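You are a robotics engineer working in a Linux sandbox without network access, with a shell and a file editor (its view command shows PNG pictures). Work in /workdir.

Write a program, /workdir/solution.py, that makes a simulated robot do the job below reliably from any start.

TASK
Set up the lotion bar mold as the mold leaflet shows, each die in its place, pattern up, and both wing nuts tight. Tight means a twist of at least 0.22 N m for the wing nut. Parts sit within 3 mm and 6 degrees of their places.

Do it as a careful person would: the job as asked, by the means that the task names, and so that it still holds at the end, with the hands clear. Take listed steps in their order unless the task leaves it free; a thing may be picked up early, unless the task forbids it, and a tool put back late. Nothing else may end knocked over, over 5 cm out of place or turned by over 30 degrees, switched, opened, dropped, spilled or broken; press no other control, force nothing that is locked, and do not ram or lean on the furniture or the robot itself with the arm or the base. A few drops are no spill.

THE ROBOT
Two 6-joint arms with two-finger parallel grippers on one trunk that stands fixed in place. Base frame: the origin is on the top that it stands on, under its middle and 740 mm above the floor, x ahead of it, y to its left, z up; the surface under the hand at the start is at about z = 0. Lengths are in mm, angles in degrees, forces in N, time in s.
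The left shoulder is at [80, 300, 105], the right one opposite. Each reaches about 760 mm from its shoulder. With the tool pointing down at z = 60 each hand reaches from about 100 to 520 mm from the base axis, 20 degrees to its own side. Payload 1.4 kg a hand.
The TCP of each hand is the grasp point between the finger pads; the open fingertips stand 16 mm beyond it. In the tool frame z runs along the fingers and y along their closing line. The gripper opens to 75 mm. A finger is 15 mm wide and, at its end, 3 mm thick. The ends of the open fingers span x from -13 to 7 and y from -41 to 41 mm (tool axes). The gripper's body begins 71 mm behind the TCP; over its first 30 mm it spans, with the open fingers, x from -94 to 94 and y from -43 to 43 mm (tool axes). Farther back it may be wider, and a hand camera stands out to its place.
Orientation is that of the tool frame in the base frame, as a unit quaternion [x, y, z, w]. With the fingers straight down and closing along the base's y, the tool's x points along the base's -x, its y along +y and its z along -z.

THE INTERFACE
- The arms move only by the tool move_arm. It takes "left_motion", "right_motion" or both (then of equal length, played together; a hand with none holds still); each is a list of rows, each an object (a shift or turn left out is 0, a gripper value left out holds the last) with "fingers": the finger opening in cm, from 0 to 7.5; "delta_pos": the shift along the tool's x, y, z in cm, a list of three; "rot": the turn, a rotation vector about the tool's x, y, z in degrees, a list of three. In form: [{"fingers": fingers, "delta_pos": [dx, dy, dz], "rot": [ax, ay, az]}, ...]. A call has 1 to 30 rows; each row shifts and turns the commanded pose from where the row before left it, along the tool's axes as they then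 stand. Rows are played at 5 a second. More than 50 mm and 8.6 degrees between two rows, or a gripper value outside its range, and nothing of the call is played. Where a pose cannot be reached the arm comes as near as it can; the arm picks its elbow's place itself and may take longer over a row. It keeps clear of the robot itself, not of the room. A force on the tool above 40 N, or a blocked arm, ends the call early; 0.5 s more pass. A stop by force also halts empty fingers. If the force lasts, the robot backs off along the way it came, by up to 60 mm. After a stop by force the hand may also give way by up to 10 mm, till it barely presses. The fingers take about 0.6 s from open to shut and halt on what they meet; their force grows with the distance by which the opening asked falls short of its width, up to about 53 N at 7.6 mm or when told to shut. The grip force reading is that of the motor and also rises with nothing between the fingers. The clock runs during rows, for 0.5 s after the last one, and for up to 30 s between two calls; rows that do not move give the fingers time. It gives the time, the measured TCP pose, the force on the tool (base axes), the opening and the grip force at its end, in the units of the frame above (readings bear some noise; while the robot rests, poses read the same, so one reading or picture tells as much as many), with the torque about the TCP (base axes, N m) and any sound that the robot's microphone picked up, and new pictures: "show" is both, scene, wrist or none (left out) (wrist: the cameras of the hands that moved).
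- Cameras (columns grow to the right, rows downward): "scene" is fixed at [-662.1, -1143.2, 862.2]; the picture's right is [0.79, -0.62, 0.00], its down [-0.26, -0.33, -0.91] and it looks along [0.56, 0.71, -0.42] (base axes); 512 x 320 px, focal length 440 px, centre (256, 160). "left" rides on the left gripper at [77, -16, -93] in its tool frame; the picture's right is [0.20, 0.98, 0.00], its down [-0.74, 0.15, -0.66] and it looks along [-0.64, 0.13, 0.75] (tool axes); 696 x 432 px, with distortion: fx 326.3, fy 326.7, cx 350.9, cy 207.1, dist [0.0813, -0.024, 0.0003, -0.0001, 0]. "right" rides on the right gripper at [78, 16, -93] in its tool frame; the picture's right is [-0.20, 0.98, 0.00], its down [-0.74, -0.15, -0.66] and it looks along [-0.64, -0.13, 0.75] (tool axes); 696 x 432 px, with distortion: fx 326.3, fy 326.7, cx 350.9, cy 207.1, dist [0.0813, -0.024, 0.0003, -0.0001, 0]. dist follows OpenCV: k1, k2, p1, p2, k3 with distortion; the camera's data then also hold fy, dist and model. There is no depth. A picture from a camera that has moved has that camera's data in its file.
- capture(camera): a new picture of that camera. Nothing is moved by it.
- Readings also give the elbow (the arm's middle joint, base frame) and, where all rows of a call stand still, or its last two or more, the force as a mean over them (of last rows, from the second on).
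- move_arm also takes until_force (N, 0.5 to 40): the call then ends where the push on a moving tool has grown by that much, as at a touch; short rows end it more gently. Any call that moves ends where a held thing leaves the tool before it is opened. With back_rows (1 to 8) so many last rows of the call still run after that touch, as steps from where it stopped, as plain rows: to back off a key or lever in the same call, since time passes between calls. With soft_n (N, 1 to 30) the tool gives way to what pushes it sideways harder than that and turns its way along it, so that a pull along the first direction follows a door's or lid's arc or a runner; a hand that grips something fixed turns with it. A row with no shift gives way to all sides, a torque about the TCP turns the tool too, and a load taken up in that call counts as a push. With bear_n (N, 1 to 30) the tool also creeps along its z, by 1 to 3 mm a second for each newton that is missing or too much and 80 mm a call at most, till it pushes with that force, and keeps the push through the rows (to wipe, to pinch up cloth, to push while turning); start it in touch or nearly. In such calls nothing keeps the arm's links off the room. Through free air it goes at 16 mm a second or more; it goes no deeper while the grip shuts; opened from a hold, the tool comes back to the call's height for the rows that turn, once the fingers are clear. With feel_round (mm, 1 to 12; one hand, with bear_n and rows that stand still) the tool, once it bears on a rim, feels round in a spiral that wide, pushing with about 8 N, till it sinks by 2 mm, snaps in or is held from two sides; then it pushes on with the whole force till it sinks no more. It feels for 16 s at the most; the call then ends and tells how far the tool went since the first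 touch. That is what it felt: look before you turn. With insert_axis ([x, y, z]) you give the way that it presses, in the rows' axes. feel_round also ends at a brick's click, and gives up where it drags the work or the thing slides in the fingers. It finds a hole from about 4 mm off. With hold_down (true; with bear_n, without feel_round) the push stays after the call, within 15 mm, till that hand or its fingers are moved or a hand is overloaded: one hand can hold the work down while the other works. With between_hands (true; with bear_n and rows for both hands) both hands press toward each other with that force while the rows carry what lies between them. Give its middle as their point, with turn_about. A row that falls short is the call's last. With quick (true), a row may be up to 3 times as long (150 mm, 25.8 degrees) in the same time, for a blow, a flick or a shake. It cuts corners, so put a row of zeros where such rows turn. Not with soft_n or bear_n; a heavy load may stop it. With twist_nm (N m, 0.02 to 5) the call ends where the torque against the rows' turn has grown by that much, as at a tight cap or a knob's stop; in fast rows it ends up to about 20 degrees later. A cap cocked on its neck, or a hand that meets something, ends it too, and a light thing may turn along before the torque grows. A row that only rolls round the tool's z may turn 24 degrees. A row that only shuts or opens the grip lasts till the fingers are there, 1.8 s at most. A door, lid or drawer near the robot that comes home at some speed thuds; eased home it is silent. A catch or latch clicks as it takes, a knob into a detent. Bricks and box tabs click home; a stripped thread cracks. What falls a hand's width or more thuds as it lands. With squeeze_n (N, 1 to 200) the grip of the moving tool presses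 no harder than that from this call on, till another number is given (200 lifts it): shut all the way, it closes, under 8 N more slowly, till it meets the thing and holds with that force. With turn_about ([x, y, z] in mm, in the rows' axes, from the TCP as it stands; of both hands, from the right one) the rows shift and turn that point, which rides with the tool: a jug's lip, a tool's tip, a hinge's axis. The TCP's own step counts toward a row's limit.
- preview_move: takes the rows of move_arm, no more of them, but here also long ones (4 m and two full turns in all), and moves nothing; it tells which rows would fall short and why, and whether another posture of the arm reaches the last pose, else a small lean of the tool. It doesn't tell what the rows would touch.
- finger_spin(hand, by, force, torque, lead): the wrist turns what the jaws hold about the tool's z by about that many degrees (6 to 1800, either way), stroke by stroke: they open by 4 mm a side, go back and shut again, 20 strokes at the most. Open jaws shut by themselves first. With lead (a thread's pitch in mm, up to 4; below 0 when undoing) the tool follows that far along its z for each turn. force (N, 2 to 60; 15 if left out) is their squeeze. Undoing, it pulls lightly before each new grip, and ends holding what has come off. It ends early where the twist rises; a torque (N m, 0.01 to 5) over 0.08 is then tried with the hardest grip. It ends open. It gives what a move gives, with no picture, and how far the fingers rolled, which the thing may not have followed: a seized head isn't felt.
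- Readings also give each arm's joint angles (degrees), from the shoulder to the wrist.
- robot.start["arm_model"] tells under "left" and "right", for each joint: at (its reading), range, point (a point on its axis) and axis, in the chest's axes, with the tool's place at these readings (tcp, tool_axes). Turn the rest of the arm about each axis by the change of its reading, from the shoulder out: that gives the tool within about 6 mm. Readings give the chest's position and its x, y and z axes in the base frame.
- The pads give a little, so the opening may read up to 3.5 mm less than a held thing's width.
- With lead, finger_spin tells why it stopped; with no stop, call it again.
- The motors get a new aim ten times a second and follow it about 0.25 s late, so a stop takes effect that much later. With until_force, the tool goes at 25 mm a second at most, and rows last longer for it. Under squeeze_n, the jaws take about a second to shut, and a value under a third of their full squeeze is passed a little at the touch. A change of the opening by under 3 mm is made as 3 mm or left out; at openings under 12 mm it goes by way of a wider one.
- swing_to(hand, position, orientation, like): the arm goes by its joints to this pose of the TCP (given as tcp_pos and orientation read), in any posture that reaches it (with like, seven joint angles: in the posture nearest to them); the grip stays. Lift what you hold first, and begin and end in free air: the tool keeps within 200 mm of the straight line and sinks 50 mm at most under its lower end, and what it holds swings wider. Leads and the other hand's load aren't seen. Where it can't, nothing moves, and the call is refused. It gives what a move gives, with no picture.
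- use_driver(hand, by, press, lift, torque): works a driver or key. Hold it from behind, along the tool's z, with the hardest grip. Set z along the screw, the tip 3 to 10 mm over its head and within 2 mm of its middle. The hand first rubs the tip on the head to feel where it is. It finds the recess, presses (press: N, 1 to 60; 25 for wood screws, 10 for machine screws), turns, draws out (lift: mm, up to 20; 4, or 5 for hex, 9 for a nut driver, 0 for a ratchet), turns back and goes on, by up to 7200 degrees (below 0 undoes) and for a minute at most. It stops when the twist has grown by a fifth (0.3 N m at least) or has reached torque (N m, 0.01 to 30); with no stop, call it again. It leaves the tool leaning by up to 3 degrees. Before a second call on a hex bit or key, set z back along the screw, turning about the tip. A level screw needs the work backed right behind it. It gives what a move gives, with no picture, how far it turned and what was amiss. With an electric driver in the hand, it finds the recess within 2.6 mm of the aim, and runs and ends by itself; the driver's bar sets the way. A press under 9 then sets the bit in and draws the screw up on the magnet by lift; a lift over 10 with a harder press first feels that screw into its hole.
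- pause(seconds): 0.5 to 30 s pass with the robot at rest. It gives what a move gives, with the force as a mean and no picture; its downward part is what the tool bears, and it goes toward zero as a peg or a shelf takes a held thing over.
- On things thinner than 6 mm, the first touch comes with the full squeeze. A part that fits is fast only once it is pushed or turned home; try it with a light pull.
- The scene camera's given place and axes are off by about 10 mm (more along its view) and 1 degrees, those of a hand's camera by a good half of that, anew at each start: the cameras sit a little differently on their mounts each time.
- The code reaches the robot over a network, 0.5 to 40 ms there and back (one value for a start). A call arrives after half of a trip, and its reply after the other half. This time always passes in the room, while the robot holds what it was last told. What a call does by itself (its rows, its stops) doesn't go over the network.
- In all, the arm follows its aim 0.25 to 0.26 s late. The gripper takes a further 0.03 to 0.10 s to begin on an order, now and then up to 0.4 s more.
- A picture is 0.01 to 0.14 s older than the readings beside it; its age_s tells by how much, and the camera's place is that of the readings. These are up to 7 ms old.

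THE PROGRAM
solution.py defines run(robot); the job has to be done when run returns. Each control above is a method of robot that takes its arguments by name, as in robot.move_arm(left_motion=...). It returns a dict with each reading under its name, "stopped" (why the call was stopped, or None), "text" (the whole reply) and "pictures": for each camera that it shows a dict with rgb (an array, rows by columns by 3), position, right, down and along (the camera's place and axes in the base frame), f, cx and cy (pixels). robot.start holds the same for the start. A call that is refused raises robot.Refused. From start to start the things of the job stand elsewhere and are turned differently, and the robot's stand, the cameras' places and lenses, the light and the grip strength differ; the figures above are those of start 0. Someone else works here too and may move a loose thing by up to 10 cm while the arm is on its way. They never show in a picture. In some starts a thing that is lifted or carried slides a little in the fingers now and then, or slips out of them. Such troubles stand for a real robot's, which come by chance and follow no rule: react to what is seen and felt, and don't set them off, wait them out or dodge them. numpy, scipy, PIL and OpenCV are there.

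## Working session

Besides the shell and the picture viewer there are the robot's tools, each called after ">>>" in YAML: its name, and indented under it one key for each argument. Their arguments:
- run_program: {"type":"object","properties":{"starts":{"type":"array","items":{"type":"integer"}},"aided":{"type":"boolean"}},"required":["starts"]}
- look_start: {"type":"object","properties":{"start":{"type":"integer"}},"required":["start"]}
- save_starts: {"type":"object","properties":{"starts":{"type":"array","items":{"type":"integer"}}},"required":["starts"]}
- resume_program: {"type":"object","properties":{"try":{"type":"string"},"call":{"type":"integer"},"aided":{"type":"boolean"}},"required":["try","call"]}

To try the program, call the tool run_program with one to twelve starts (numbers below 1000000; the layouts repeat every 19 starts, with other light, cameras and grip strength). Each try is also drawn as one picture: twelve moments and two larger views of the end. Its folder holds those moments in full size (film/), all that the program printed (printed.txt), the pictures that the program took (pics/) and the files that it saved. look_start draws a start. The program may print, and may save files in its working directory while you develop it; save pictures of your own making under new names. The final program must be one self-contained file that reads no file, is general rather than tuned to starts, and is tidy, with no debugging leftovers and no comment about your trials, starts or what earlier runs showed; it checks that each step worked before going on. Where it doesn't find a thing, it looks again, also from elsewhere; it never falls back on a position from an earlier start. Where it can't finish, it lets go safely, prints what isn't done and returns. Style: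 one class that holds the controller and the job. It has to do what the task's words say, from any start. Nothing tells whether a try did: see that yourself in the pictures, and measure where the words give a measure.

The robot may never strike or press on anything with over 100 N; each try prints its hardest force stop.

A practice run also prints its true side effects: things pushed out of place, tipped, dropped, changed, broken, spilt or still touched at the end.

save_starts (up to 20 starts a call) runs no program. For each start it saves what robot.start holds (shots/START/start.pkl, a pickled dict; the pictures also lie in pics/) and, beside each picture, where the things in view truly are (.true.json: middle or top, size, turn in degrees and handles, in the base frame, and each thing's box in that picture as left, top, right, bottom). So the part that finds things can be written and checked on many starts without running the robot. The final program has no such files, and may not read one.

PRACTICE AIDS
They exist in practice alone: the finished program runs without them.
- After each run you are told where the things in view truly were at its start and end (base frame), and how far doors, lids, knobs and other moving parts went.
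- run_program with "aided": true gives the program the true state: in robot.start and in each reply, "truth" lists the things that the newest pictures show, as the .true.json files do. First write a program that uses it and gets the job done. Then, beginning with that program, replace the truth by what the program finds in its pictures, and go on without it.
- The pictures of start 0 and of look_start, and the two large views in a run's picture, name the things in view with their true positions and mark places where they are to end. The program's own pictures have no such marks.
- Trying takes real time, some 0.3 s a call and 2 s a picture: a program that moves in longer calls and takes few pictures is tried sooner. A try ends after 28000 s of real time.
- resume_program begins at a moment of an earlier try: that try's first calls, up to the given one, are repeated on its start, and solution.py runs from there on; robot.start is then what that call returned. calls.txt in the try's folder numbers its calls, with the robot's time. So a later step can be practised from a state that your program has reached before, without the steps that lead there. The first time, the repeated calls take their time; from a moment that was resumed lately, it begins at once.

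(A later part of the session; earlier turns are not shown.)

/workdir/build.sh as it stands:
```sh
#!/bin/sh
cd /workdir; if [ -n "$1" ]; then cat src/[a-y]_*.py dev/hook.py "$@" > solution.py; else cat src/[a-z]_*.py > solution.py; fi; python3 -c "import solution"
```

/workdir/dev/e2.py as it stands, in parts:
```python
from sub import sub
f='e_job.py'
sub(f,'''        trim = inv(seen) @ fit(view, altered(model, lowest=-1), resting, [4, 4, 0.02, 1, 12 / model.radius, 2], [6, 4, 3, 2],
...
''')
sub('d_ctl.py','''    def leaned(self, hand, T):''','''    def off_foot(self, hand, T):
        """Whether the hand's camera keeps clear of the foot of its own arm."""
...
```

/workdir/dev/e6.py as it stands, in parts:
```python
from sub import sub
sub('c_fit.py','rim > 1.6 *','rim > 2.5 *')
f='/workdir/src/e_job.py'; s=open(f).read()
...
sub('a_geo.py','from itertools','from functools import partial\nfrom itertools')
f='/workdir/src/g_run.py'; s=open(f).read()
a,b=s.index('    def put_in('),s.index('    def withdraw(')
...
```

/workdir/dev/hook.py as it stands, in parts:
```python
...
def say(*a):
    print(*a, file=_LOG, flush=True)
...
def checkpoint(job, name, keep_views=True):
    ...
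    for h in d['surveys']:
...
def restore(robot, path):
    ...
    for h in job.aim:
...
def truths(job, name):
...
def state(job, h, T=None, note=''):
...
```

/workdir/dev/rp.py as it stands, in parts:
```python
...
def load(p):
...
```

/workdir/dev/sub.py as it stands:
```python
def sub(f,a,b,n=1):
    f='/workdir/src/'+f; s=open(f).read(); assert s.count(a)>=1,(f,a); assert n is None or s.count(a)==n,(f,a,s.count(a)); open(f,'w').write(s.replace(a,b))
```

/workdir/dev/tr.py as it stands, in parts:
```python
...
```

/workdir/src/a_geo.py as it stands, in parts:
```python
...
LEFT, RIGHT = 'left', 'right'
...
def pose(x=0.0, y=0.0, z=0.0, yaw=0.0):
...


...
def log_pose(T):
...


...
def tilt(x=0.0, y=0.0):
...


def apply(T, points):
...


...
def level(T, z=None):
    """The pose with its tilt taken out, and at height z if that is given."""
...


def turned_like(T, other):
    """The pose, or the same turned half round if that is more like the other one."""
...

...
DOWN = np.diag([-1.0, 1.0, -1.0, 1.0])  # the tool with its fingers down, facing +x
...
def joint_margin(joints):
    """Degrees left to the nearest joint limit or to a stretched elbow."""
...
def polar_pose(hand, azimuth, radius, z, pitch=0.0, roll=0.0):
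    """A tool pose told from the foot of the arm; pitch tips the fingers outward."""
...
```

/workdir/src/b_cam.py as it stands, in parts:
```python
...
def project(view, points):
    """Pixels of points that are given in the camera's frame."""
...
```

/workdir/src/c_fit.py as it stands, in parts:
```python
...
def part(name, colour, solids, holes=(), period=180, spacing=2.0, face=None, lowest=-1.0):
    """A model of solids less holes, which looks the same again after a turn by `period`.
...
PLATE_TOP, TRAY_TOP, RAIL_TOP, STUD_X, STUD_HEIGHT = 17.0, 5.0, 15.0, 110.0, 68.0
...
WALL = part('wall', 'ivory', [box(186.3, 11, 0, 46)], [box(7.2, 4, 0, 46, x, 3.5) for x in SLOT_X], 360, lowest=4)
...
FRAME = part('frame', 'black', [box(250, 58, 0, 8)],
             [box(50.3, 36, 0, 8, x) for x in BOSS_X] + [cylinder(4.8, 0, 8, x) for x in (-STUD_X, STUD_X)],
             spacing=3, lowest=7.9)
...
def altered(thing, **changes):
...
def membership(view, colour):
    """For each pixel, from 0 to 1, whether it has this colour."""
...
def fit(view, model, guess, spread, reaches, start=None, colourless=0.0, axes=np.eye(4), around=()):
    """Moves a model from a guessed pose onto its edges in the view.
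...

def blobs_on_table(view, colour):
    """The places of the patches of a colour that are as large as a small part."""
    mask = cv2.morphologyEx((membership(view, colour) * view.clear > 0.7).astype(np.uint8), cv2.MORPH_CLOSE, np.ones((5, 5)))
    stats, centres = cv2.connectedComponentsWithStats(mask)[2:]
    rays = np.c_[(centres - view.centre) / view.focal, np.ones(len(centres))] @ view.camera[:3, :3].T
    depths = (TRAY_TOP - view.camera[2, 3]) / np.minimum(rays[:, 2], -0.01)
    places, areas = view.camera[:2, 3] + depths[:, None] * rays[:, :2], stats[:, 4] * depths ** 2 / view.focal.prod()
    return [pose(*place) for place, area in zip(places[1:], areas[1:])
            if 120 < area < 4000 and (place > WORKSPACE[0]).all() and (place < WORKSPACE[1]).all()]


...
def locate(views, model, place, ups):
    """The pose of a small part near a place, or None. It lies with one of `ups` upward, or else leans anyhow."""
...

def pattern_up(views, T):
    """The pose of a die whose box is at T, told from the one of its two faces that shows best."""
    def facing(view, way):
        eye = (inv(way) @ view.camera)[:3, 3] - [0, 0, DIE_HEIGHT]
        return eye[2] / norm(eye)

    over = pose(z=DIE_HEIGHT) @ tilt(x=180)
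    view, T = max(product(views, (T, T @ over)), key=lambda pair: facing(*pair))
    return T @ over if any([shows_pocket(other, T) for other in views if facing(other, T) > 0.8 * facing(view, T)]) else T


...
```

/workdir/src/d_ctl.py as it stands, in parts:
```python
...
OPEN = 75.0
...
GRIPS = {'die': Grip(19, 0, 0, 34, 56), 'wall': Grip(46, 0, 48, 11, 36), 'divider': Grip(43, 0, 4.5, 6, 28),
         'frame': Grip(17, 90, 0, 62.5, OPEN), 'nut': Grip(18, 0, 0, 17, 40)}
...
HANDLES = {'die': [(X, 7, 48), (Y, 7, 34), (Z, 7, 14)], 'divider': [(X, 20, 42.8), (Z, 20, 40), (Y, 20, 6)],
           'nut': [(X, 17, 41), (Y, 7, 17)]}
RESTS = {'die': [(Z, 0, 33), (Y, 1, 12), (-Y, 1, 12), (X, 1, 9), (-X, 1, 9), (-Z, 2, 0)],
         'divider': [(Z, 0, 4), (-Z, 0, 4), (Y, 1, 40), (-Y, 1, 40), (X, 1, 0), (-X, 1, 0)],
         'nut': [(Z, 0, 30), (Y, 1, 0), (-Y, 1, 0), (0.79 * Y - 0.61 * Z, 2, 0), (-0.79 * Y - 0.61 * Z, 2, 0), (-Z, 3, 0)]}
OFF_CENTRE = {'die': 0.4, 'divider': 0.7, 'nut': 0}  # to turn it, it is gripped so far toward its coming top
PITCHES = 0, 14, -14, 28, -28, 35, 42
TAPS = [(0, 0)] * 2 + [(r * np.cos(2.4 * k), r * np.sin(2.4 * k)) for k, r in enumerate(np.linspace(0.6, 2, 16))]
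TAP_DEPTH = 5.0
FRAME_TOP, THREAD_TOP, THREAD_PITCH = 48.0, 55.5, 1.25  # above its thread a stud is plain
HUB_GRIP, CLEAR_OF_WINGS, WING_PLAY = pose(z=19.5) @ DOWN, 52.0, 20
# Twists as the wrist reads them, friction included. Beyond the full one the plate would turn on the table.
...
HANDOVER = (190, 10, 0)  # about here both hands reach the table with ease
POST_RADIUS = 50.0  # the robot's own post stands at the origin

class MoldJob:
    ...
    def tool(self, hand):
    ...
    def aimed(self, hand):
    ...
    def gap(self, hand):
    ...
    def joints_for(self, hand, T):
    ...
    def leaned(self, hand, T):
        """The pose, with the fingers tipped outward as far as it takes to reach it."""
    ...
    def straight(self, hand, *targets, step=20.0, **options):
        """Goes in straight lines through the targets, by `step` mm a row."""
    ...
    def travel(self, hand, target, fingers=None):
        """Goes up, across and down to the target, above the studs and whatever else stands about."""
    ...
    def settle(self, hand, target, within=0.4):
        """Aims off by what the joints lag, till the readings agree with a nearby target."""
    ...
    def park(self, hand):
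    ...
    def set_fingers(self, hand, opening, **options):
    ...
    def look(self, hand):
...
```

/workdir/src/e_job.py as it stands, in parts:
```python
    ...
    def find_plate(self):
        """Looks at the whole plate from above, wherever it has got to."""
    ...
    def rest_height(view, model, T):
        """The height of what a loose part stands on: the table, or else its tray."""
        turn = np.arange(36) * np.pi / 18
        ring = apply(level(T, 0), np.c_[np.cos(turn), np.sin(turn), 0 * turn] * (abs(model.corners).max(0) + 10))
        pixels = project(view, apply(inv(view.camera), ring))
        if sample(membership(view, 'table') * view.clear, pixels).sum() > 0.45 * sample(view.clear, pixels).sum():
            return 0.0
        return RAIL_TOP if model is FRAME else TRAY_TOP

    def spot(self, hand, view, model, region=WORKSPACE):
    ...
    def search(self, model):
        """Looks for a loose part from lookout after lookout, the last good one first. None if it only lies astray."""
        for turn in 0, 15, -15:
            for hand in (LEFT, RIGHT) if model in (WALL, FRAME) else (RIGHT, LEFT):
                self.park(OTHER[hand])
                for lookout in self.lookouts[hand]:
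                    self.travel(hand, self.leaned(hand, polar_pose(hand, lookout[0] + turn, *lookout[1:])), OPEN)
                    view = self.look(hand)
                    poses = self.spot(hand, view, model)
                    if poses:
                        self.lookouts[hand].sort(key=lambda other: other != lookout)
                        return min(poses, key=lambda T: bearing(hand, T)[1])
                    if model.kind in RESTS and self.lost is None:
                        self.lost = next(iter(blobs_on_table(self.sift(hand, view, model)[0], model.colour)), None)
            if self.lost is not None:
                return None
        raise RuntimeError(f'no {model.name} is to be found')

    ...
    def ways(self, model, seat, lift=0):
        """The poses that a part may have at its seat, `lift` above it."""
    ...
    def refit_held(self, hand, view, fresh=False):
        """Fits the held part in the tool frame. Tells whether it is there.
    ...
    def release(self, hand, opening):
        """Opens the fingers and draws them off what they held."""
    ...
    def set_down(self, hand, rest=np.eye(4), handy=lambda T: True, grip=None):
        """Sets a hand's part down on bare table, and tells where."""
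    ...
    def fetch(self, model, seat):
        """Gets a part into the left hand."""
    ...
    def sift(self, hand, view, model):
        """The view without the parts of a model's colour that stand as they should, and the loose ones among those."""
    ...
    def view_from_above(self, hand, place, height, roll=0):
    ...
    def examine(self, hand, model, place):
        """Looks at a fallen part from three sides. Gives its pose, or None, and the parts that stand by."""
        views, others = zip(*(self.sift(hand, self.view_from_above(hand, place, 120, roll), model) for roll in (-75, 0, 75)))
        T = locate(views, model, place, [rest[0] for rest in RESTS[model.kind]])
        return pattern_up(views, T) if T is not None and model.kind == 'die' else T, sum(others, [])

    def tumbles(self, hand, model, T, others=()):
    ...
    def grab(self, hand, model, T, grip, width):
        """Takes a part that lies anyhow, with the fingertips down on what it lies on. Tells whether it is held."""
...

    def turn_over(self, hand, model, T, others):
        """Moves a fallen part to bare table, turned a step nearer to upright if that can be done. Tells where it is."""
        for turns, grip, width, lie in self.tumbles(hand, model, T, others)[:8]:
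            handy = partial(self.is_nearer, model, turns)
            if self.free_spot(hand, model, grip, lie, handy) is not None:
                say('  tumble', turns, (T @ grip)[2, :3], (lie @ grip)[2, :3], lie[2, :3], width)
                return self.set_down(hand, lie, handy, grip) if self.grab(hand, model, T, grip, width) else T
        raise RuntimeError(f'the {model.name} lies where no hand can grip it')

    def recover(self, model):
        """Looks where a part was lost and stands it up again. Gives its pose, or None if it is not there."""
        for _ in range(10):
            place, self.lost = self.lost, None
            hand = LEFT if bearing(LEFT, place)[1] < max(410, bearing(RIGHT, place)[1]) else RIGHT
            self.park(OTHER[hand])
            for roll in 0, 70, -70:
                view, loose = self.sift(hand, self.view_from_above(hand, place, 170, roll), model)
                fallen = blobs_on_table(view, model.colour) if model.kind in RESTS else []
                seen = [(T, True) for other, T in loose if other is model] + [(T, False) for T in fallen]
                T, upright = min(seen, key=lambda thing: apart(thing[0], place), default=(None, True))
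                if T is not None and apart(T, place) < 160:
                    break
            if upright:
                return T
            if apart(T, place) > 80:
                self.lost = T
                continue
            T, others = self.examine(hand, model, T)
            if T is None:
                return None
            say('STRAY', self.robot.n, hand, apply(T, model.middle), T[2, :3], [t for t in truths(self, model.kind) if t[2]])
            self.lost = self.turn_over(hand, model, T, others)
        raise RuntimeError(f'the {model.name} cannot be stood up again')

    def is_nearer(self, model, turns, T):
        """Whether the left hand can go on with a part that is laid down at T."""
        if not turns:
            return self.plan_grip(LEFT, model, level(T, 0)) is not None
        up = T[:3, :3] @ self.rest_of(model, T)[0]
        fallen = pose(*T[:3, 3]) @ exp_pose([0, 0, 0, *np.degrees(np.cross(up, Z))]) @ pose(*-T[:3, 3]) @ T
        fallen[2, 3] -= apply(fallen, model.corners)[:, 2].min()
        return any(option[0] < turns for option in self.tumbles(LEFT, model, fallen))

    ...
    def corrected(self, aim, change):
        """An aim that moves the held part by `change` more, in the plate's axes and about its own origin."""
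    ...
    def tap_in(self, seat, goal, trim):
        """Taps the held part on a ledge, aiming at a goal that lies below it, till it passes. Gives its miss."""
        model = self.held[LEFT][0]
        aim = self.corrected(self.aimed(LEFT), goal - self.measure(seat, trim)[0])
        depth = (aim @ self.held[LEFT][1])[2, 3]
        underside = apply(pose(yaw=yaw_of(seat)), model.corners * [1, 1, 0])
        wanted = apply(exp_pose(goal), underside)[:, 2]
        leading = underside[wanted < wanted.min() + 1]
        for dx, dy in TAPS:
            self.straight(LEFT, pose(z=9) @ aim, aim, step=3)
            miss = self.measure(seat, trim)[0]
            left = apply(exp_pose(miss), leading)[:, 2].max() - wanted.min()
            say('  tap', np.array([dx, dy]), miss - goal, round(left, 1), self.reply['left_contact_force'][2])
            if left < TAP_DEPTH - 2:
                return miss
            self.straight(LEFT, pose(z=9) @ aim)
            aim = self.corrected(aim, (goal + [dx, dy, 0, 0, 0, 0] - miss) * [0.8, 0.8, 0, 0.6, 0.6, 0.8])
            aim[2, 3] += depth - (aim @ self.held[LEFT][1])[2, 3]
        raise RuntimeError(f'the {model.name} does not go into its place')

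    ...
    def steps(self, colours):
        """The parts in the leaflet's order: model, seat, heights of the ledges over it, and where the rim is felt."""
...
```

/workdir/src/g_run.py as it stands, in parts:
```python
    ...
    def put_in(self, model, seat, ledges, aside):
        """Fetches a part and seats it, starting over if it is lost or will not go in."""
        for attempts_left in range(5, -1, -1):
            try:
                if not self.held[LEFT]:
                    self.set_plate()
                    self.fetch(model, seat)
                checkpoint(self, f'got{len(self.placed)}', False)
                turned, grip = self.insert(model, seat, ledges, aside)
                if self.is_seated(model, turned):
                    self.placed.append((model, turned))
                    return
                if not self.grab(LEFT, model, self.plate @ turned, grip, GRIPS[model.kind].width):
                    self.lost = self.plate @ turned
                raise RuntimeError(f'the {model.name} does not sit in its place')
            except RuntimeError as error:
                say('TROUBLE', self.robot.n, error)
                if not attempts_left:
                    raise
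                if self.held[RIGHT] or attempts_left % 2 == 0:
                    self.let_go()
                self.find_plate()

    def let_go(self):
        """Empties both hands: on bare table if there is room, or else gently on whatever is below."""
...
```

```bash
cd /workdir/runs/042_start35; grep TRIAL dev.txt | sort -s -k2,2 | cut -c1-120; grep "^   [tw] " dev.txt | head -40 | cut -c1-110
```

```text
TRIAL B 4.6 4.9 0.3 [324.71 129.17] -132.3
TRIAL B 4.8 4.8 4.8 4.9 1.0 [324.05 128.69] -132.3
TRIAL B 4.9 4.8 4.5 4.6 4.7 5.0 [324.42 129.29] -132.0
TRIAL B 4.7 4.6 4.6 2.6 [324.51 129.4 ] -132.1
TRIAL B 4.7 4.8 2.4 [324.18 129.13] -132.1
TRIAL B 4.8 4.8 1.3 [324.58 129.72] -132.0
TRIAL B 4.7 4.7 4.7 5.2 4.7 4.5 [324.26 129.51] -132.0
TRIAL B 1.4 [324.05 128.73] -132.3
TRIAL B 4.9 4.8 1.8 [324.58 129.8 ] -132.1
TRIAL B 1.9 [323.68 128.79] -132.3
TRIAL C 4.6 w4.7 2.4 [324.94 130.15] -132.1
TRIAL C 2.7 [324.5  129.79] -132.1
TRIAL C 4.6 w4.7 4.7 w4.7 0.9 [324.29 129.79] -132.0
TRIAL C 4.7 w4.8 4.7 w4.7 4.6 w4.6 5.0 w4.9 5.0 w4.6 5.0 w0.6 [323.71 129.16] -132.1
TRIAL C 1.1 [323.97 128.67] -132.2
TRIAL C 4.7 w4.8 1.1 [324.37 129.2 ] -132.1
TRIAL C 4.9 w4.9 5.1 w0.6 [323.69 128.89] -132.2
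TRIAL C 1.1 [324.44 129.45] -132.1
TRIAL C 4.7 w4.8 4.7 w4.8 4.8 w4.7 4.8 w4.8 4.5 w4.6 4.7 w4.7 [324.32 129.46] -132.0
TRIAL C 5.0 w4.9 4.9 w4.9 4.8 w4.7 4.9 w4.7 4.5 w4.7 4.6 w4.5 [324.24 129.69] -131.9
TRIAL D 4.8 w1.2 [323.72 129.6 ] -132.3
TRIAL D 1.8 [324.59 129.78] -132.1
TRIAL D 4.7 w0.3 [323.62 128.85] -132.3
TRIAL D 4.7 w1.7 [323.6  128.72] -132.3
TRIAL D 4.6 w2.0 [323.78 129.37] -132.2
TRIAL D 4.7 w1.7 [323.49 128.93] -132.3
TRIAL D 4.6 w2.0 [323.6  129.03] -132.3
TRIAL D 4.9 w1.4 [323.52 129.34] -132.3
TRIAL D 5.1 w4.6 5.2 w5.0 4.4 w1.5 [323.18 128.31] -132.3
TRIAL D 4.9 w1.7 [323.77 128.83] -132.2
   t B [-0.87 -0.1   7.54 -0.    0.05 -0.18] [3.9, -2.5, 10.9]
   t B [ 1.   -0.61  5.95 -0.09 -0.87 -0.11] [4.4, -1.0, 7.0]
   t B [-0.36  0.03  3.1  -0.24  0.01  0.19] [-0.2, 1.2, -0.5]
   t C [ 0.85 -0.63  7.62 -0.    0.01 -0.1 ] [2.4, -1.3, 7.6]
   w C [ 0.63 -0.59  7.65  0.09  0.01 -0.12] [2.8, -2.0, 7.5]
   t C [ 0.51 -0.4   5.29 -0.23 -0.01 -0.03] [0.2, -0.3, -1.2]
   t D [-0.14 -0.53  7.52  0.17  0.07 -0.04] [3.2, -2.3, 8.6]
   w D [-0.6  -0.26  3.21 -0.32 -0.38  0.06] [-2.7, 1.7, -1.4]
   t B [-0.57 -0.4   7.43  0.42  0.08 -0.06] [1.3, -0.9, 8.6]
   t B [-0.71 -0.52  7.56  0.17  0.09 -0.05] [4.4, -3.2, 9.2]
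   t B [-0.78 -0.47  7.56  0.18  0.09 -0.02] [3.6, -2.4, 9.1]
   t B [-0.86 -0.54  7.5  -0.39  0.07 -0.05] [0.3, 1.0, 6.4]
   t B [-0.59 -0.1   3.28 -0.32  0.27 -0.04] [-0.7, 0.1, -1.6]
   t C [-0.04  0.3   5.29 -0.27 -0.15 -0.22] [-0.5, -0.8, -0.7]
   t D [-0.14 -0.33  4.45 -0.19 -0.14 -0.12] [-0.8, 0.2, -1.4]
   t B [-0.76 -0.51  6.12 -0.15  0.8  -0.  ] [2.5, -4.0, 4.2]
   t B [-0.84 -0.44  6.03  0.3   0.75 -0.01] [1.9, -4.6, 7.0]
   t B [-0.94 -0.2   6.93  0.01  0.28  0.15] [1.1, -4.0, 6.4]
   t B [-0.96 -0.44  6.93 -0.17  0.29  0.03] [2.2, -2.9, 6.8]
   t B [-0.98 -0.57  6.69 -0.23  0.43 -0.04] [2.8, -3.8, 5.3]
   t B [ 0.46 -0.7   7.7  -0.09 -0.13 -0.1 ] [3.9, -3.3, 8.1]
   t C [-1.03 -0.49  6.52  0.16  0.47 -0.04] [2.1, -4.3, 8.2]
   w C [-0.98 -0.42  5.65  0.19  0.92 -0.07] [-1.8, -2.9, 3.1]
   t C [-0.15 -0.55  7.55  0.11 -0.05 -0.09] [3.2, -2.5, 11.8]
   w C [-0.16 -0.43  7.51  0.15 -0.05 -0.09] [-2.5, 0.3, 6.7]
   t C [-0.05 -0.41  3.12 -0.08 -0.32 -0.04] [1.1, -1.6, -0.7]
   t D [-0.54 -0.46  6.    0.28  0.73 -0.05] [1.7, -3.7, 6.4]
   w D [ 0.86 -0.36  1.83  0.32 -0.62  0.05] [-2.8, 2.9, -2.8]
   t B [-0.84 -0.49  6.65 -0.04  0.47 -0.03] [2.3, -2.0, 4.8]
   t B [-0.99 -0.36  6.17 -0.06  0.66  0.02] [-1.5, -1.9, 2.8]
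   t B [-0.73 -0.62  6.9  -0.12  0.31 -0.06] [3.3, -3.6, 4.5]
   t B [ 0.33  0.05  5.04 -0.05 -0.24  0.01] [-0.9, -1.2, -0.3]
   t C [-0.67 -0.53  7.53  0.3  -0.01 -0.06] [4.2, -3.2, 9.2]
   w C [-0.68 -0.39  7.5   0.48 -0.04 -0.1 ] [-1.6, 0.3, 5.7]
   t C [-0.92 -0.49  6.02 -0.23  0.73 -0.06] [3.2, -4.1, 5.7]
   w C [-0.99 -0.16  5.83 -0.06  0.82  0.09] [-3.1, -0.8, 1.7]
   t C [-0.19 -0.55  7.03 -0.37  0.18 -0.06] [1.3, -2.8, 6.9]
   w C [-1.   -0.22  6.37 -0.19  0.52  0.08] [-2.0, -1.1, 3.4]
   t C [ 0.44 -0.6   7.64  0.07 -0.13 -0.12] [4.5, -2.9, 8.7]
   w C [ 0.46 -0.45  7.52  0.32 -0.11 -0.15] [-0.8, -0.3, 5.7]
```

```bash
cd /workdir/dev && cat > e3.py <<'E'
from sub import sub
f='e_job.py'
sub(f,'''            self.straight(LEFT, pose(z=9) @ aim, aim, step=3)
''','''            rocking = [self.corrected(aim, [0, 0, 0, *lean, 0]) for lean in ROCKING if model is FRAME]
            self.straight(LEFT, pose(z=9) @ aim, aim, *rocking, step=3)
''')
sub('d_ctl.py','''TAP_DEPTH = 5.0
''','''TAP_DEPTH = 5.0
ROCKING = (2.5, 0), (-2.5, 0), (0, 1.5), (0, -1.5), (0, 0)  # frees the frame where it catches on the studs
''')
sub(f,'''        turn = np.arange(36) * np.pi / 18
        ring = apply(level(T, 0), np.c_[np.cos(turn), np.sin(turn), 0 * turn] * (abs(model.corners).max(0) + 10))
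        pixels = project(view, apply(inv(view.camera), ring))
''','''        ring = np.array([(x, y, 0) for x, y in product(np.linspace(-1, 1, 9), repeat=2) if 1 in (abs(x), abs(y))])
        pixels = project(view, apply(inv(view.camera) @ level(T, 0), ring * (abs(model.corners).max(0) + 8)))
''')
sub(f,"return RAIL_TOP if model is FRAME else TRAY_TOP\n","return min(0.0, RAIL_TOP, key=lambda z: abs(z - T[2, 3])) if model is FRAME else TRAY_TOP\n")
f='g_run.py'
sub(f,'''        for attempts_left in range(5, -1, -1):
            try:
                if not self.held[LEFT]:
''','''        for attempts_left in range(7, -1, -1):
            new_grip = not self.held[LEFT]
            try:
                if new_grip:
''')
sub(f,"if self.held[RIGHT] or attempts_left % 2 == 0:","if self.held[RIGHT] or not new_grip:")
E
python3 e3.py; python3 tr.py 041_start38 "side wall" 303 312 150| cut -c1-260; python3 tr.py 041_start35 frame 656 662 | cut -c1-200;  python3 tr.py 041_start42 frame 607 614| cut -c1-200; python3 tr.py 041_start34 flower 175 181| cut -c1-200; python3 tr.py 041_start48 flower 156 163 300| cut -c1-200
```

```text
303 l [297.4, 503.2, 52.3] F [0.5, 0.9, 0.8] g 35.7 P [313. 201.] 61 [([304.0, 239.4, 11.0], (-173.0), 0, [5.0, 51.0]), ([312.8, 170.0, 11.0], (-173.0), 0, [5.0, 51.0])] 
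304 l [297.3, 502.5, 51.4] F [-0.2, 0.3, 1.1] g 10.4 P [313. 201.] 61 [([304.0, 239.4, 11.0], (-173.0), 0, [5.0, 51.0]), ([312.8, 170.0, 11.0], (-173.0), 1, [5.0, 51.0])] 
306 l [299.6, 503.5, 72.7] F [3.0, 2.6, -1.5] g 10.4 P [313. 201.] 61 [([304.0, 239.4, 11.0], (-173.0), 0, [5.0, 51.0]), ([315.1, 170.1, 32.0], (-173.0), 1, [25.0, 72.0])] 
308 l [301.6, 503.3, 146.0] F [-0.2, -0.9, -0.4] g 0.0 P [313. 201.] 61 [([304.9, 165.6, 16.0], (-171.0), 3, [5.0, 61.0])] STOP
309 l [298.1, 216.2, 149.2] F [2.6, -0.5, 1.2] g 0.0 P [313. 201.] 61 [] 
311 l [274.3, 483.1, 168.1] F [2.5, 1.8, 1.4] g 75.1 P [313. 201.] 61 [] 
656 l [440.3, 418.9, 31.1] F [2.0, -0.4, 3.1] g 61.5 P [322. 125.] -132 [([-298.1, -108.3, 2.0], (41.0), 0, [15.0, 23.0])] 
658 l [443.5, 417.6, 52.4] F [-2.6, -0.2, -3.3] g 61.5 P [322. 125.] -132 [([-300.1, -106.1, 23.0], (42.0), 0, [35.0, 44.0])] 
660 l [441.0, 417.6, 114.5] F [2.0, 0.7, -1.3] g 0.0 P [322. 125.] -132 [([-300.9, -106.7, 2.0], (42.0), 0, [15.0, 23.0])] STOP
661 l [305.3, 136.4, 150.2] F [1.2, -1.6, 0.6] g 0.0 P [322. 125.] -132 [] 
607 l [402.9, 486.1, 32.6] F [1.7, 0.1, 0.2] g 61.4 P [304. 171.] -130 [([-310.3, -131.1, 2.0], (62.0), 0, [15.0, 23.0])] 
609 l [404.3, 485.1, 49.5] F [0.9, 0.8, -2.7] g 61.4 P [304. 171.] -130 [([-310.9, -130.4, 18.0], (62.0), 0, [31.0, 39.0])] 
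611 l [404.3, 484.2, 113.7] F [2.2, 1.1, 0.5] g 0.0 P [304. 171.] -130 [([-313.0, -129.5, 2.0], (63.0), 0, [15.0, 23.0])] STOP
612 l [289.3, 188.9, 149.6] F [-3.0, 0.2, -2.7] g 0.0 P [304. 171.] -130 [] 
614 l [373.7, 468.0, 168.3] F [4.2, 2.7, 2.8] g 74.6 P [304. 171.] -130 [] 
175 r [266.1, -248.3, 23.1] F [-1.0, 1.5, -0.2] g 33.8 P [298. 165.] -127 [([350.9, 225.6, -4.0], (19.0), 1, [5.0, 20.0])] 
177 r [267.6, -248.8, 44.3] F [-0.5, 0.0, -1.0] g 33.8 P [298. 165.] -127 [([350.3, 226.4, 17.0], (19.0), 1, [26.0, 41.0])] 
179 r [268.0, -248.3, 115.8] F [0.5, -0.3, -2.1] g 0.0 P [298. 165.] -127 [([349.7, 227.2, -5.0], (20.0), 0, [5.0, 19.0])] STOP
180 l [286.9, 180.1, 149.6] F [-2.6, 1.7, -1.1] g 75.0 P [298. 165.] -127 [] 
156 r [235.3, -267.7, 21.6] F [-1.6, -1.4, 0.6] g 33.8 P [358. 195.] 64 [([-473.6, -89.7, -4.0], (-158.0), 1, [6.0, 21.0])] 
158 r [237.5, -267.9, 43.0] F [-0.5, 1.1, -3.3] g 33.8 P [358. 195.] 64 [([-472.7, -91.5, 17.0], (-158.0), 2, [26.0, 42.0])] 
160 r [237.7, -269.3, 113.3] F [-1.2, -0.5, -1.6] g 33.8 P [358. 195.] 64 [([-473.6, -91.9, 88.0], (-158.0), 2, [97.0, 113.0])] 
161 r [272.3, -208.8, 133.7] F [-1.1, -1.2, -1.0] g 0.0 P [358. 195.] 64 [([-381.6, -146.1, 6.0], (-127.0), 102, [5.0, 42.0])] STOP
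162 l [339.2, 194.7, 151.9] F [2.0, -1.3, 1.3] g 74.9 P [358. 195.] 64 [] 
```

```bash
cd /workdir/dev && cat x4.py; sed -n '/def free_spot/,/def has_room/p' ../src/e_job.py; cat > k1.py <<'E'
from rp import *
job=load('041_start38/ck_307_got3.pkl')
for x,y,z,roll in product((200,240,280),(0,),(130,160,190),(45,)):
    wall=pose(x,y,z)@tilt(x=roll)@pose(z=-23)
    L=wall@pose(z=23)@tilt(x=-90)@pose(z=13)@DOWN; R=wall@pose(z=42)@DOWN@pose(68)
    print(x,y,z,L[:3,2],R[:3,2],job.joints_for(LEFT,L).round(),job.joints_for(RIGHT,R).round(),job.joints_for(RIGHT,R@pose(z=-50)).round())
E
python3 k1.py; ls ../runs/041_start3[38]/ | grep "got[34]" | tr '\n' ' '
```

```text
@guarded
def run(robot):
    job = MoldJob(robot); job.get_bearings(); job.set_plate()
    steps = job.steps(('yellow', 'pink', 'green'))
    def stow(model):
        job.travel(LEFT, polar_pose(LEFT, 80, 180 + 50 * (model is NUT) + 100 * (model is DIVIDER), GRIPS[model.kind].height + 4)); job.release(LEFT, 60)
    for step, ways in (steps[1], (85, 'plate', -70)), (steps[5], (50, 'plate')), (steps[10], (60, 'plate')):
        model, seat = step[:2]
        say('=====', model.name); job.fetch(model, seat)
        for where in ways:
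            try:
                if where == 'plate': job.travel(LEFT, max((T @ inv(job.held[LEFT][1]) for T in job.ways(model, pose(-25, 10, 85) @ level(seat, 0) @ tilt(x=20))), key=lambda T: joint_margin(job.joints_for(LEFT, T))))
                elif where > 0: job.travel(LEFT, polar_pose(LEFT, -68, 330, 110, where))
                else: job.travel(LEFT, polar_pose(LEFT, -68, 300, 110, 45, where))
                job.held[LEFT] = None; job.set_fingers(LEFT, 75); robot.pause(seconds=1); job.lost = job.tool(LEFT)
                say('DROPPED', where, robot.n, [t for t in truths(job, model.kind) if t[2]]); checkpoint(job, 'drop', False)
                for k in range(3):
                    try: job.find_plate(); job.fetch(model, seat); say('FETCHED', robot.n); break
                    except RuntimeError as e:
                        say('TROUBLE', robot.n, e); job.let_go()
                        if k == 2: raise
            except RuntimeError as e:
                say('ERROR', robot.n, e); job.let_go(); job.lost = None; break
        if job.held[LEFT]: stow(model)
    def free_spot(self, hand, model, grip, rest, handy):
        """A `handy` pose on bare table, lying as `rest` does, at which a hand can set a part down, or None."""
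        spine = [[x, 0, 0] for x in np.linspace(-1, 1, 7) * max(model.radius - 35, 0)]
        options = []
        for x, y, turn in product(range(120, 440, 15), range(-100, 121 if hand == RIGHT else 500, 15), (0, 20, -20, 40, -40, 70, -70, 100, -100)):
            T = pose(x, y, 0, bearing(hand, pose(x, y))[0] + turn - yaw_of(rest @ grip @ DOWN)) @ rest
            points = apply(T, spine)
            room = min(self.room_at(points).min(), self.off_plate(self.plate, points), 60)
            reach = max(bearing(side, T)[1] for side in (LEFT, hand))
            if room > 32 and reach < 400 and bearing(LEFT, T)[1] > 210 and np.hypot(x, y) > 155:
                options.append((max(reach - 360, 0) / 4 + max(210 - np.hypot(x, y), 0) / 2.5 + reach / 100 + abs(turn) / 20 - room, T))
        options.sort(key=lambda option: option[0])
        spots = (T for margin, (_, T) in product((14, 4), options) if self.reaches(hand, T @ grip, margin)
                 and self.has_room(hand, T @ grip) and self.is_clear(T @ grip, OPEN, 12))
        return next(filter(handy, islice(spots, 400)), None)

    def has_room(self, hand, T):
200 0 130 [ 0.   -0.71 -0.71] [ 0.    0.71 -0.71] [ 42. -12. 126.  35.  58.  49.] [ 60. -29. 137.  28.  67.  67.] [ 53. -36. 131.  42.  63.  62.]
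200 0 160 [ 0.   -0.71 -0.71] [ 0.    0.71 -0.71] [ 42. -13. 120.  42.  58.  49.] [ 60. -29. 130.  35.  67.  67.] [ 53. -34. 124.  48.  63.  62.]
200 0 190 [ 0.   -0.71 -0.71] [ 0.    0.71 -0.71] [ 42. -12. 113.  49.  58.  49.] [ 59. -28. 123.  42.  67.  67.] [ 53. -32. 116.  54.  63.  62.]
240 0 130 [ 0.   -0.71 -0.71] [ 0.    0.71 -0.71] [ 37.  -4. 119.  38.  55.  43.] [ 51. -22. 133.  29.  61.  60.] [ 44. -28. 127.  43.  57.  53.]
240 0 160 [ 0.   -0.71 -0.71] [ 0.    0.71 -0.71] [ 37.  -5. 113.  45.  55.  43.] [ 50. -23. 126.  36.  61.  59.] [ 44. -27. 120.  49.  57.  53.]
240 0 190 [ 0.   -0.71 -0.71] [ 0.    0.71 -0.71] [ 37.  -5. 106.  51.  55.  43.] [ 50. -22. 119.  43.  61.  59.] [ 44. -26. 112.  56.  57.  53.]
280 0 130 [ 0.   -0.71 -0.71] [ 0.    0.71 -0.71] [ 33.   3. 111.  41.  53.  39.] [ 43. -15. 127.  30.  57.  53.] [ 37. -20. 122.  44.  54.  46.]
280 0 160 [ 0.   -0.71 -0.71] [ 0.    0.71 -0.71] [ 33.   3. 105.  47.  53.  39.] [ 43. -15. 121.  37.  57.  53.] [ 37. -19. 115.  51.  53.  46.]
280 0 190 [ 0.   -0.71 -0.71] [ 0.    0.71 -0.71] [33.  3. 98. 54. 53. 39.] [ 43. -15. 114.  44.  57.  53.] [ 37. -18. 107.  57.  53.  46.]
ck_293_got3.pkl ck_331_got4.pkl ck_307_got3.pkl ck_324_got3.pkl ck_367_got4.pkl 
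```

```bash
cd /workdir/dev && cat > e4.py <<'E'
from sub import sub
f='d_ctl.py'
sub(f,"""           'nut': [(X, 17, 41), (Y, 7, 17)]}""","""           'nut': [(X, 17, 41), (Y, 7, 17)], 'wall': [(Y, 37, 11), (Z, 23, 46)]}""")
sub(f,"""(-Z, 3, 0)]}""","""(-Z, 3, 0)],
         'wall': [(Z, 0, 0), (Y, 1, 0), (-Y, 1, 0)]}""")
sub(f,"'nut': 0}  # to turn","'nut': 0, 'wall': 0}  # to turn")
sub(f,"""POST_RADIUS =""","""GIVING = pose(250, 10, 170) @ tilt(x=-45) @ DOWN  # the left tool when it holds a wall out to the right hand
POST_RADIUS =""")
f='c_fit.py'
sub(f,'''def blobs_on_table(view, colour):
    """The places of the patches of a colour that are as large as a small part."""
    mask = cv2.morphologyEx((membership(view, colour) * view.clear''','''def blobs_on_table(view, model):
    """The places of the patches that have the colour of a model and about its size."""
    mask = cv2.morphologyEx((membership(view, model.colour) * view.clear''')
sub(f,"if 120 < area < 4000 and","if model.radius ** 2 / 6 < area < 200 * model.radius and")
f='e_job.py'
sub(f,"blobs_on_table(self.sift(hand, view, model)[0], model.colour)","blobs_on_table(self.sift(hand, view, model)[0], model)")
sub(f,"blobs_on_table(view, model.colour)","blobs_on_table(view, model)")
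sub(f,'''        views, others = zip(*(self.sift(hand, self.view_from_above(hand, place, 120, roll), model) for roll in (-75, 0, 75)))
        T = locate(views, model, place, [rest[0] for rest in RESTS[model.kind]])
        return pattern_up(views, T) if T is not None and model.kind == 'die' else T, sum(others, [])
''','''        views, others = zip(*(self.sift(hand, self.view_from_above(hand, place, 170 if model is WALL else 120, roll), model)
                              for roll in (-75, 0, 75)))
        T = locate(views, model, place, [rest[0] for rest in RESTS[model.kind]])
        if T is not None:
            T = pattern_up(views, T) if model.kind == 'die' else top_up(T) if model is WALL else T
        return T, sum(others, [])
''')
sub('c_fit.py','''def pattern_up(views, T):''','''def top_up(T):
    """The pose of a wall, which is the same upside down, told from its lower edge."""
    return T if T[2, 2] > 0 else T @ pose(z=WALL.height) @ tilt(y=180)


def pattern_up(views, T):''')
sub(f,'''                return self.set_down(hand, lie, handy, grip) if self.grab(hand, model, T, grip, width) else T
''','''                if not self.grab(hand, model, T, grip, width):
                    return T
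                if model is WALL and turns and hand == LEFT and self.pass_wall():
                    return self.set_down(RIGHT, handy=partial(self.is_nearer, model, 0))
                return self.set_down(hand, lie, handy, grip)
''')
sub(f,'''    def turn_over(self,''','''    def pass_wall(self):
        """Holds out a wall that lay on its side, for the right hand to take it by its top. Tells whether it has."""
        self.travel(LEFT, GIVING)
        self.refit_held(LEFT, self.look(LEFT))
        wall, grip = top_up(self.tool(LEFT) @ self.held[LEFT][1]), pose(z=42) @ DOWN @ pose(68)
        self.travel(RIGHT, turned_like(wall, pose()) @ grip @ pose(z=-45), 45)
        fitted = fit(self.look(RIGHT), altered(WALL, lowest=-1), wall, [6, 6, 6, 2, 2, 2], [32, 24, 16, 8, 4, 3, 2], colourless=0.3)
        say('  pass', round(fitted.quality, 2), log_pose(inv(wall) @ fitted.pose))
        wall = fitted.pose if fitted.quality > 0.5 else wall
        target = turned_like(wall, pose()) @ grip
        if self.straight(RIGHT, target, step=8):
            self.settle(RIGHT, target, 1)
            self.set_fingers(RIGHT, 0)
        state(self, RIGHT, target, 'taken')
        if abs(self.gap(RIGHT) - GRIPS['wall'].width) > 3:
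            self.release(RIGHT, 45)
            self.park(RIGHT)
            return False
        self.held[RIGHT] = WALL, inv(target) @ wall
        self.release(LEFT, OPEN)
        self.park(LEFT)
        self.refit_held(RIGHT, self.look(RIGHT), fresh=True)
        return True

    def turn_over(self,''')
sub(f,"return any(option[0] < turns for option","return any(option[0] < turns or model is WALL for option")
E
python3 e4.py; cat > x6.py <<'E'
@guarded
def run(robot):
    job=restore(robot,'041_start33/ck_293_got3.pkl')
    model,seat=job.steps(('yellow','pink','green'))[3][:2]
    home=job.aimed(LEFT)
    for where in ('tray',60,0),('table',),('tray',70,12),('tray',40,25),('plate',):
        try:
            if where[0]=='tray': job.travel(LEFT,job.leaned(LEFT,pose(z=where[1])@home@tilt(x=where[2])))
            elif where[0]=='table': job.travel(LEFT,polar_pose(LEFT,-65,260,120,20,30))
            else: job.travel(LEFT,max((T@inv(job.held[LEFT][1]) for T in job.ways(model,pose(0,-45,85)@level(seat,0)@tilt(x=15))),key=lambda T:joint_margin(job.joints_for(LEFT,T))))
            job.held[LEFT]=None; job.set_fingers(LEFT,75); robot.pause(seconds=1); job.lost=job.tool(LEFT)
            job.look(LEFT); say('DROPPED',where,robot.n,truths(job,'side wall')); checkpoint(job,'drop',False)
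            for k in range(2):
                try: job.find_plate(); job.fetch(model,seat); say('FETCHED',robot.n); break
                except RuntimeError as e:
                    say('TROUBLE',robot.n,e); job.let_go()
                    if k==1: raise
        except RuntimeError as e:
            say('ERROR',robot.n,e); return
E
cd ..; ./build.sh dev/x6.py; sed -i 's/\[t for t in truths(self, model.kind) if t\[2\]\]/[t for t in truths(self, model.kind.replace("wall", "side wall")) if t[2]]/' src/e_job.py; ./build.sh dev/x6.py
```

```text
(no output)
```

>>> resume_program:
  try: "041_start33"
  call: 293
  aided: true

```text
start 33: the program ran to its end; ended at 888 s after 348 calls; force stops 5, the hardest at 54 N; side effects: mold side1 is still touched; picture: runs/043_start33/film.png
truly, at the start (base frame, mm): mold plate middle [319.0, 139.0, 43.0], turned -145.0 degrees; honeycomb die middle [279.0, -142.0, 12.0], turned -91.0 degrees; flower die middle [278.0, -230.0, 12.0], turned -91.0 degrees; leaf die middle [280.0, -54.0, 12.0], turned -91.0 degrees; grooved side wall middle [230.0, 424.0, 28.0], turned -73.0 degrees; grooved side wall middle [297.0, 444.0, 28.0], turned -73.0 degrees; divider middle [439.0, -110.0, 25.0], turned -91.0 degrees; divider middle [439.0, -176.0, 25.0], turned -91.0 degrees; divider middle [438.0, -242.0, 25.0], turned -91.0 degrees; clamp frame middle [383.0, 469.0, 19.0], turned -73.0 degrees; wing nut middle [354.0, -92.0, 16.0], turned -91.0 degrees; wing nut middle [353.0, -192.0, 16.0], turned -91.0 degrees; mold die tray middle [359.0, -142.0, 7.0], turned -91.0 degrees; mold wall tray middle [311.0, 448.0, 8.0], turned -73.0 degrees; mold leaflet middle [605.0, 450.0, 133.0], turned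 -89.0 degrees; stick leaflet middle [637.0, -70.0, 133.0], turned -90.0 degrees
truly, at the end (base frame, mm): mold plate middle [291.0, 157.0, 43.0], turned -127.0 degrees; flower die middle [290.0, 157.0, 24.0], turned 52.0 degrees; leaf die middle [256.0, 113.0, 24.0], turned 52.0 degrees; grooved side wall middle [256.0, 435.0, 15.0], turned -73.0 degrees; grooved side wall middle [166.0, -42.0, 37.0], turned 86.0 degrees; divider middle [440.0, -44.0, 25.0], turned -91.0 degrees; divider middle [439.0, -110.0, 25.0], turned -91.0 degrees; divider middle [439.0, -176.0, 25.0], turned -91.0 degrees; divider middle [438.0, -242.0, 25.0], turned -91.0 degrees; clamp frame middle [384.0, 470.0, 19.0], turned -74.0 degrees; wing nut middle [354.0, -92.0, 16.0], turned -91.0 degrees; wing nut middle [353.0, -192.0, 16.0], turned -91.0 degrees; mold die tray middle [359.0, -142.0, 7.0], turned -91.0 degrees; stick leaflet middle [637.0, -70.0, 133.0], turned -90.0 degrees
```

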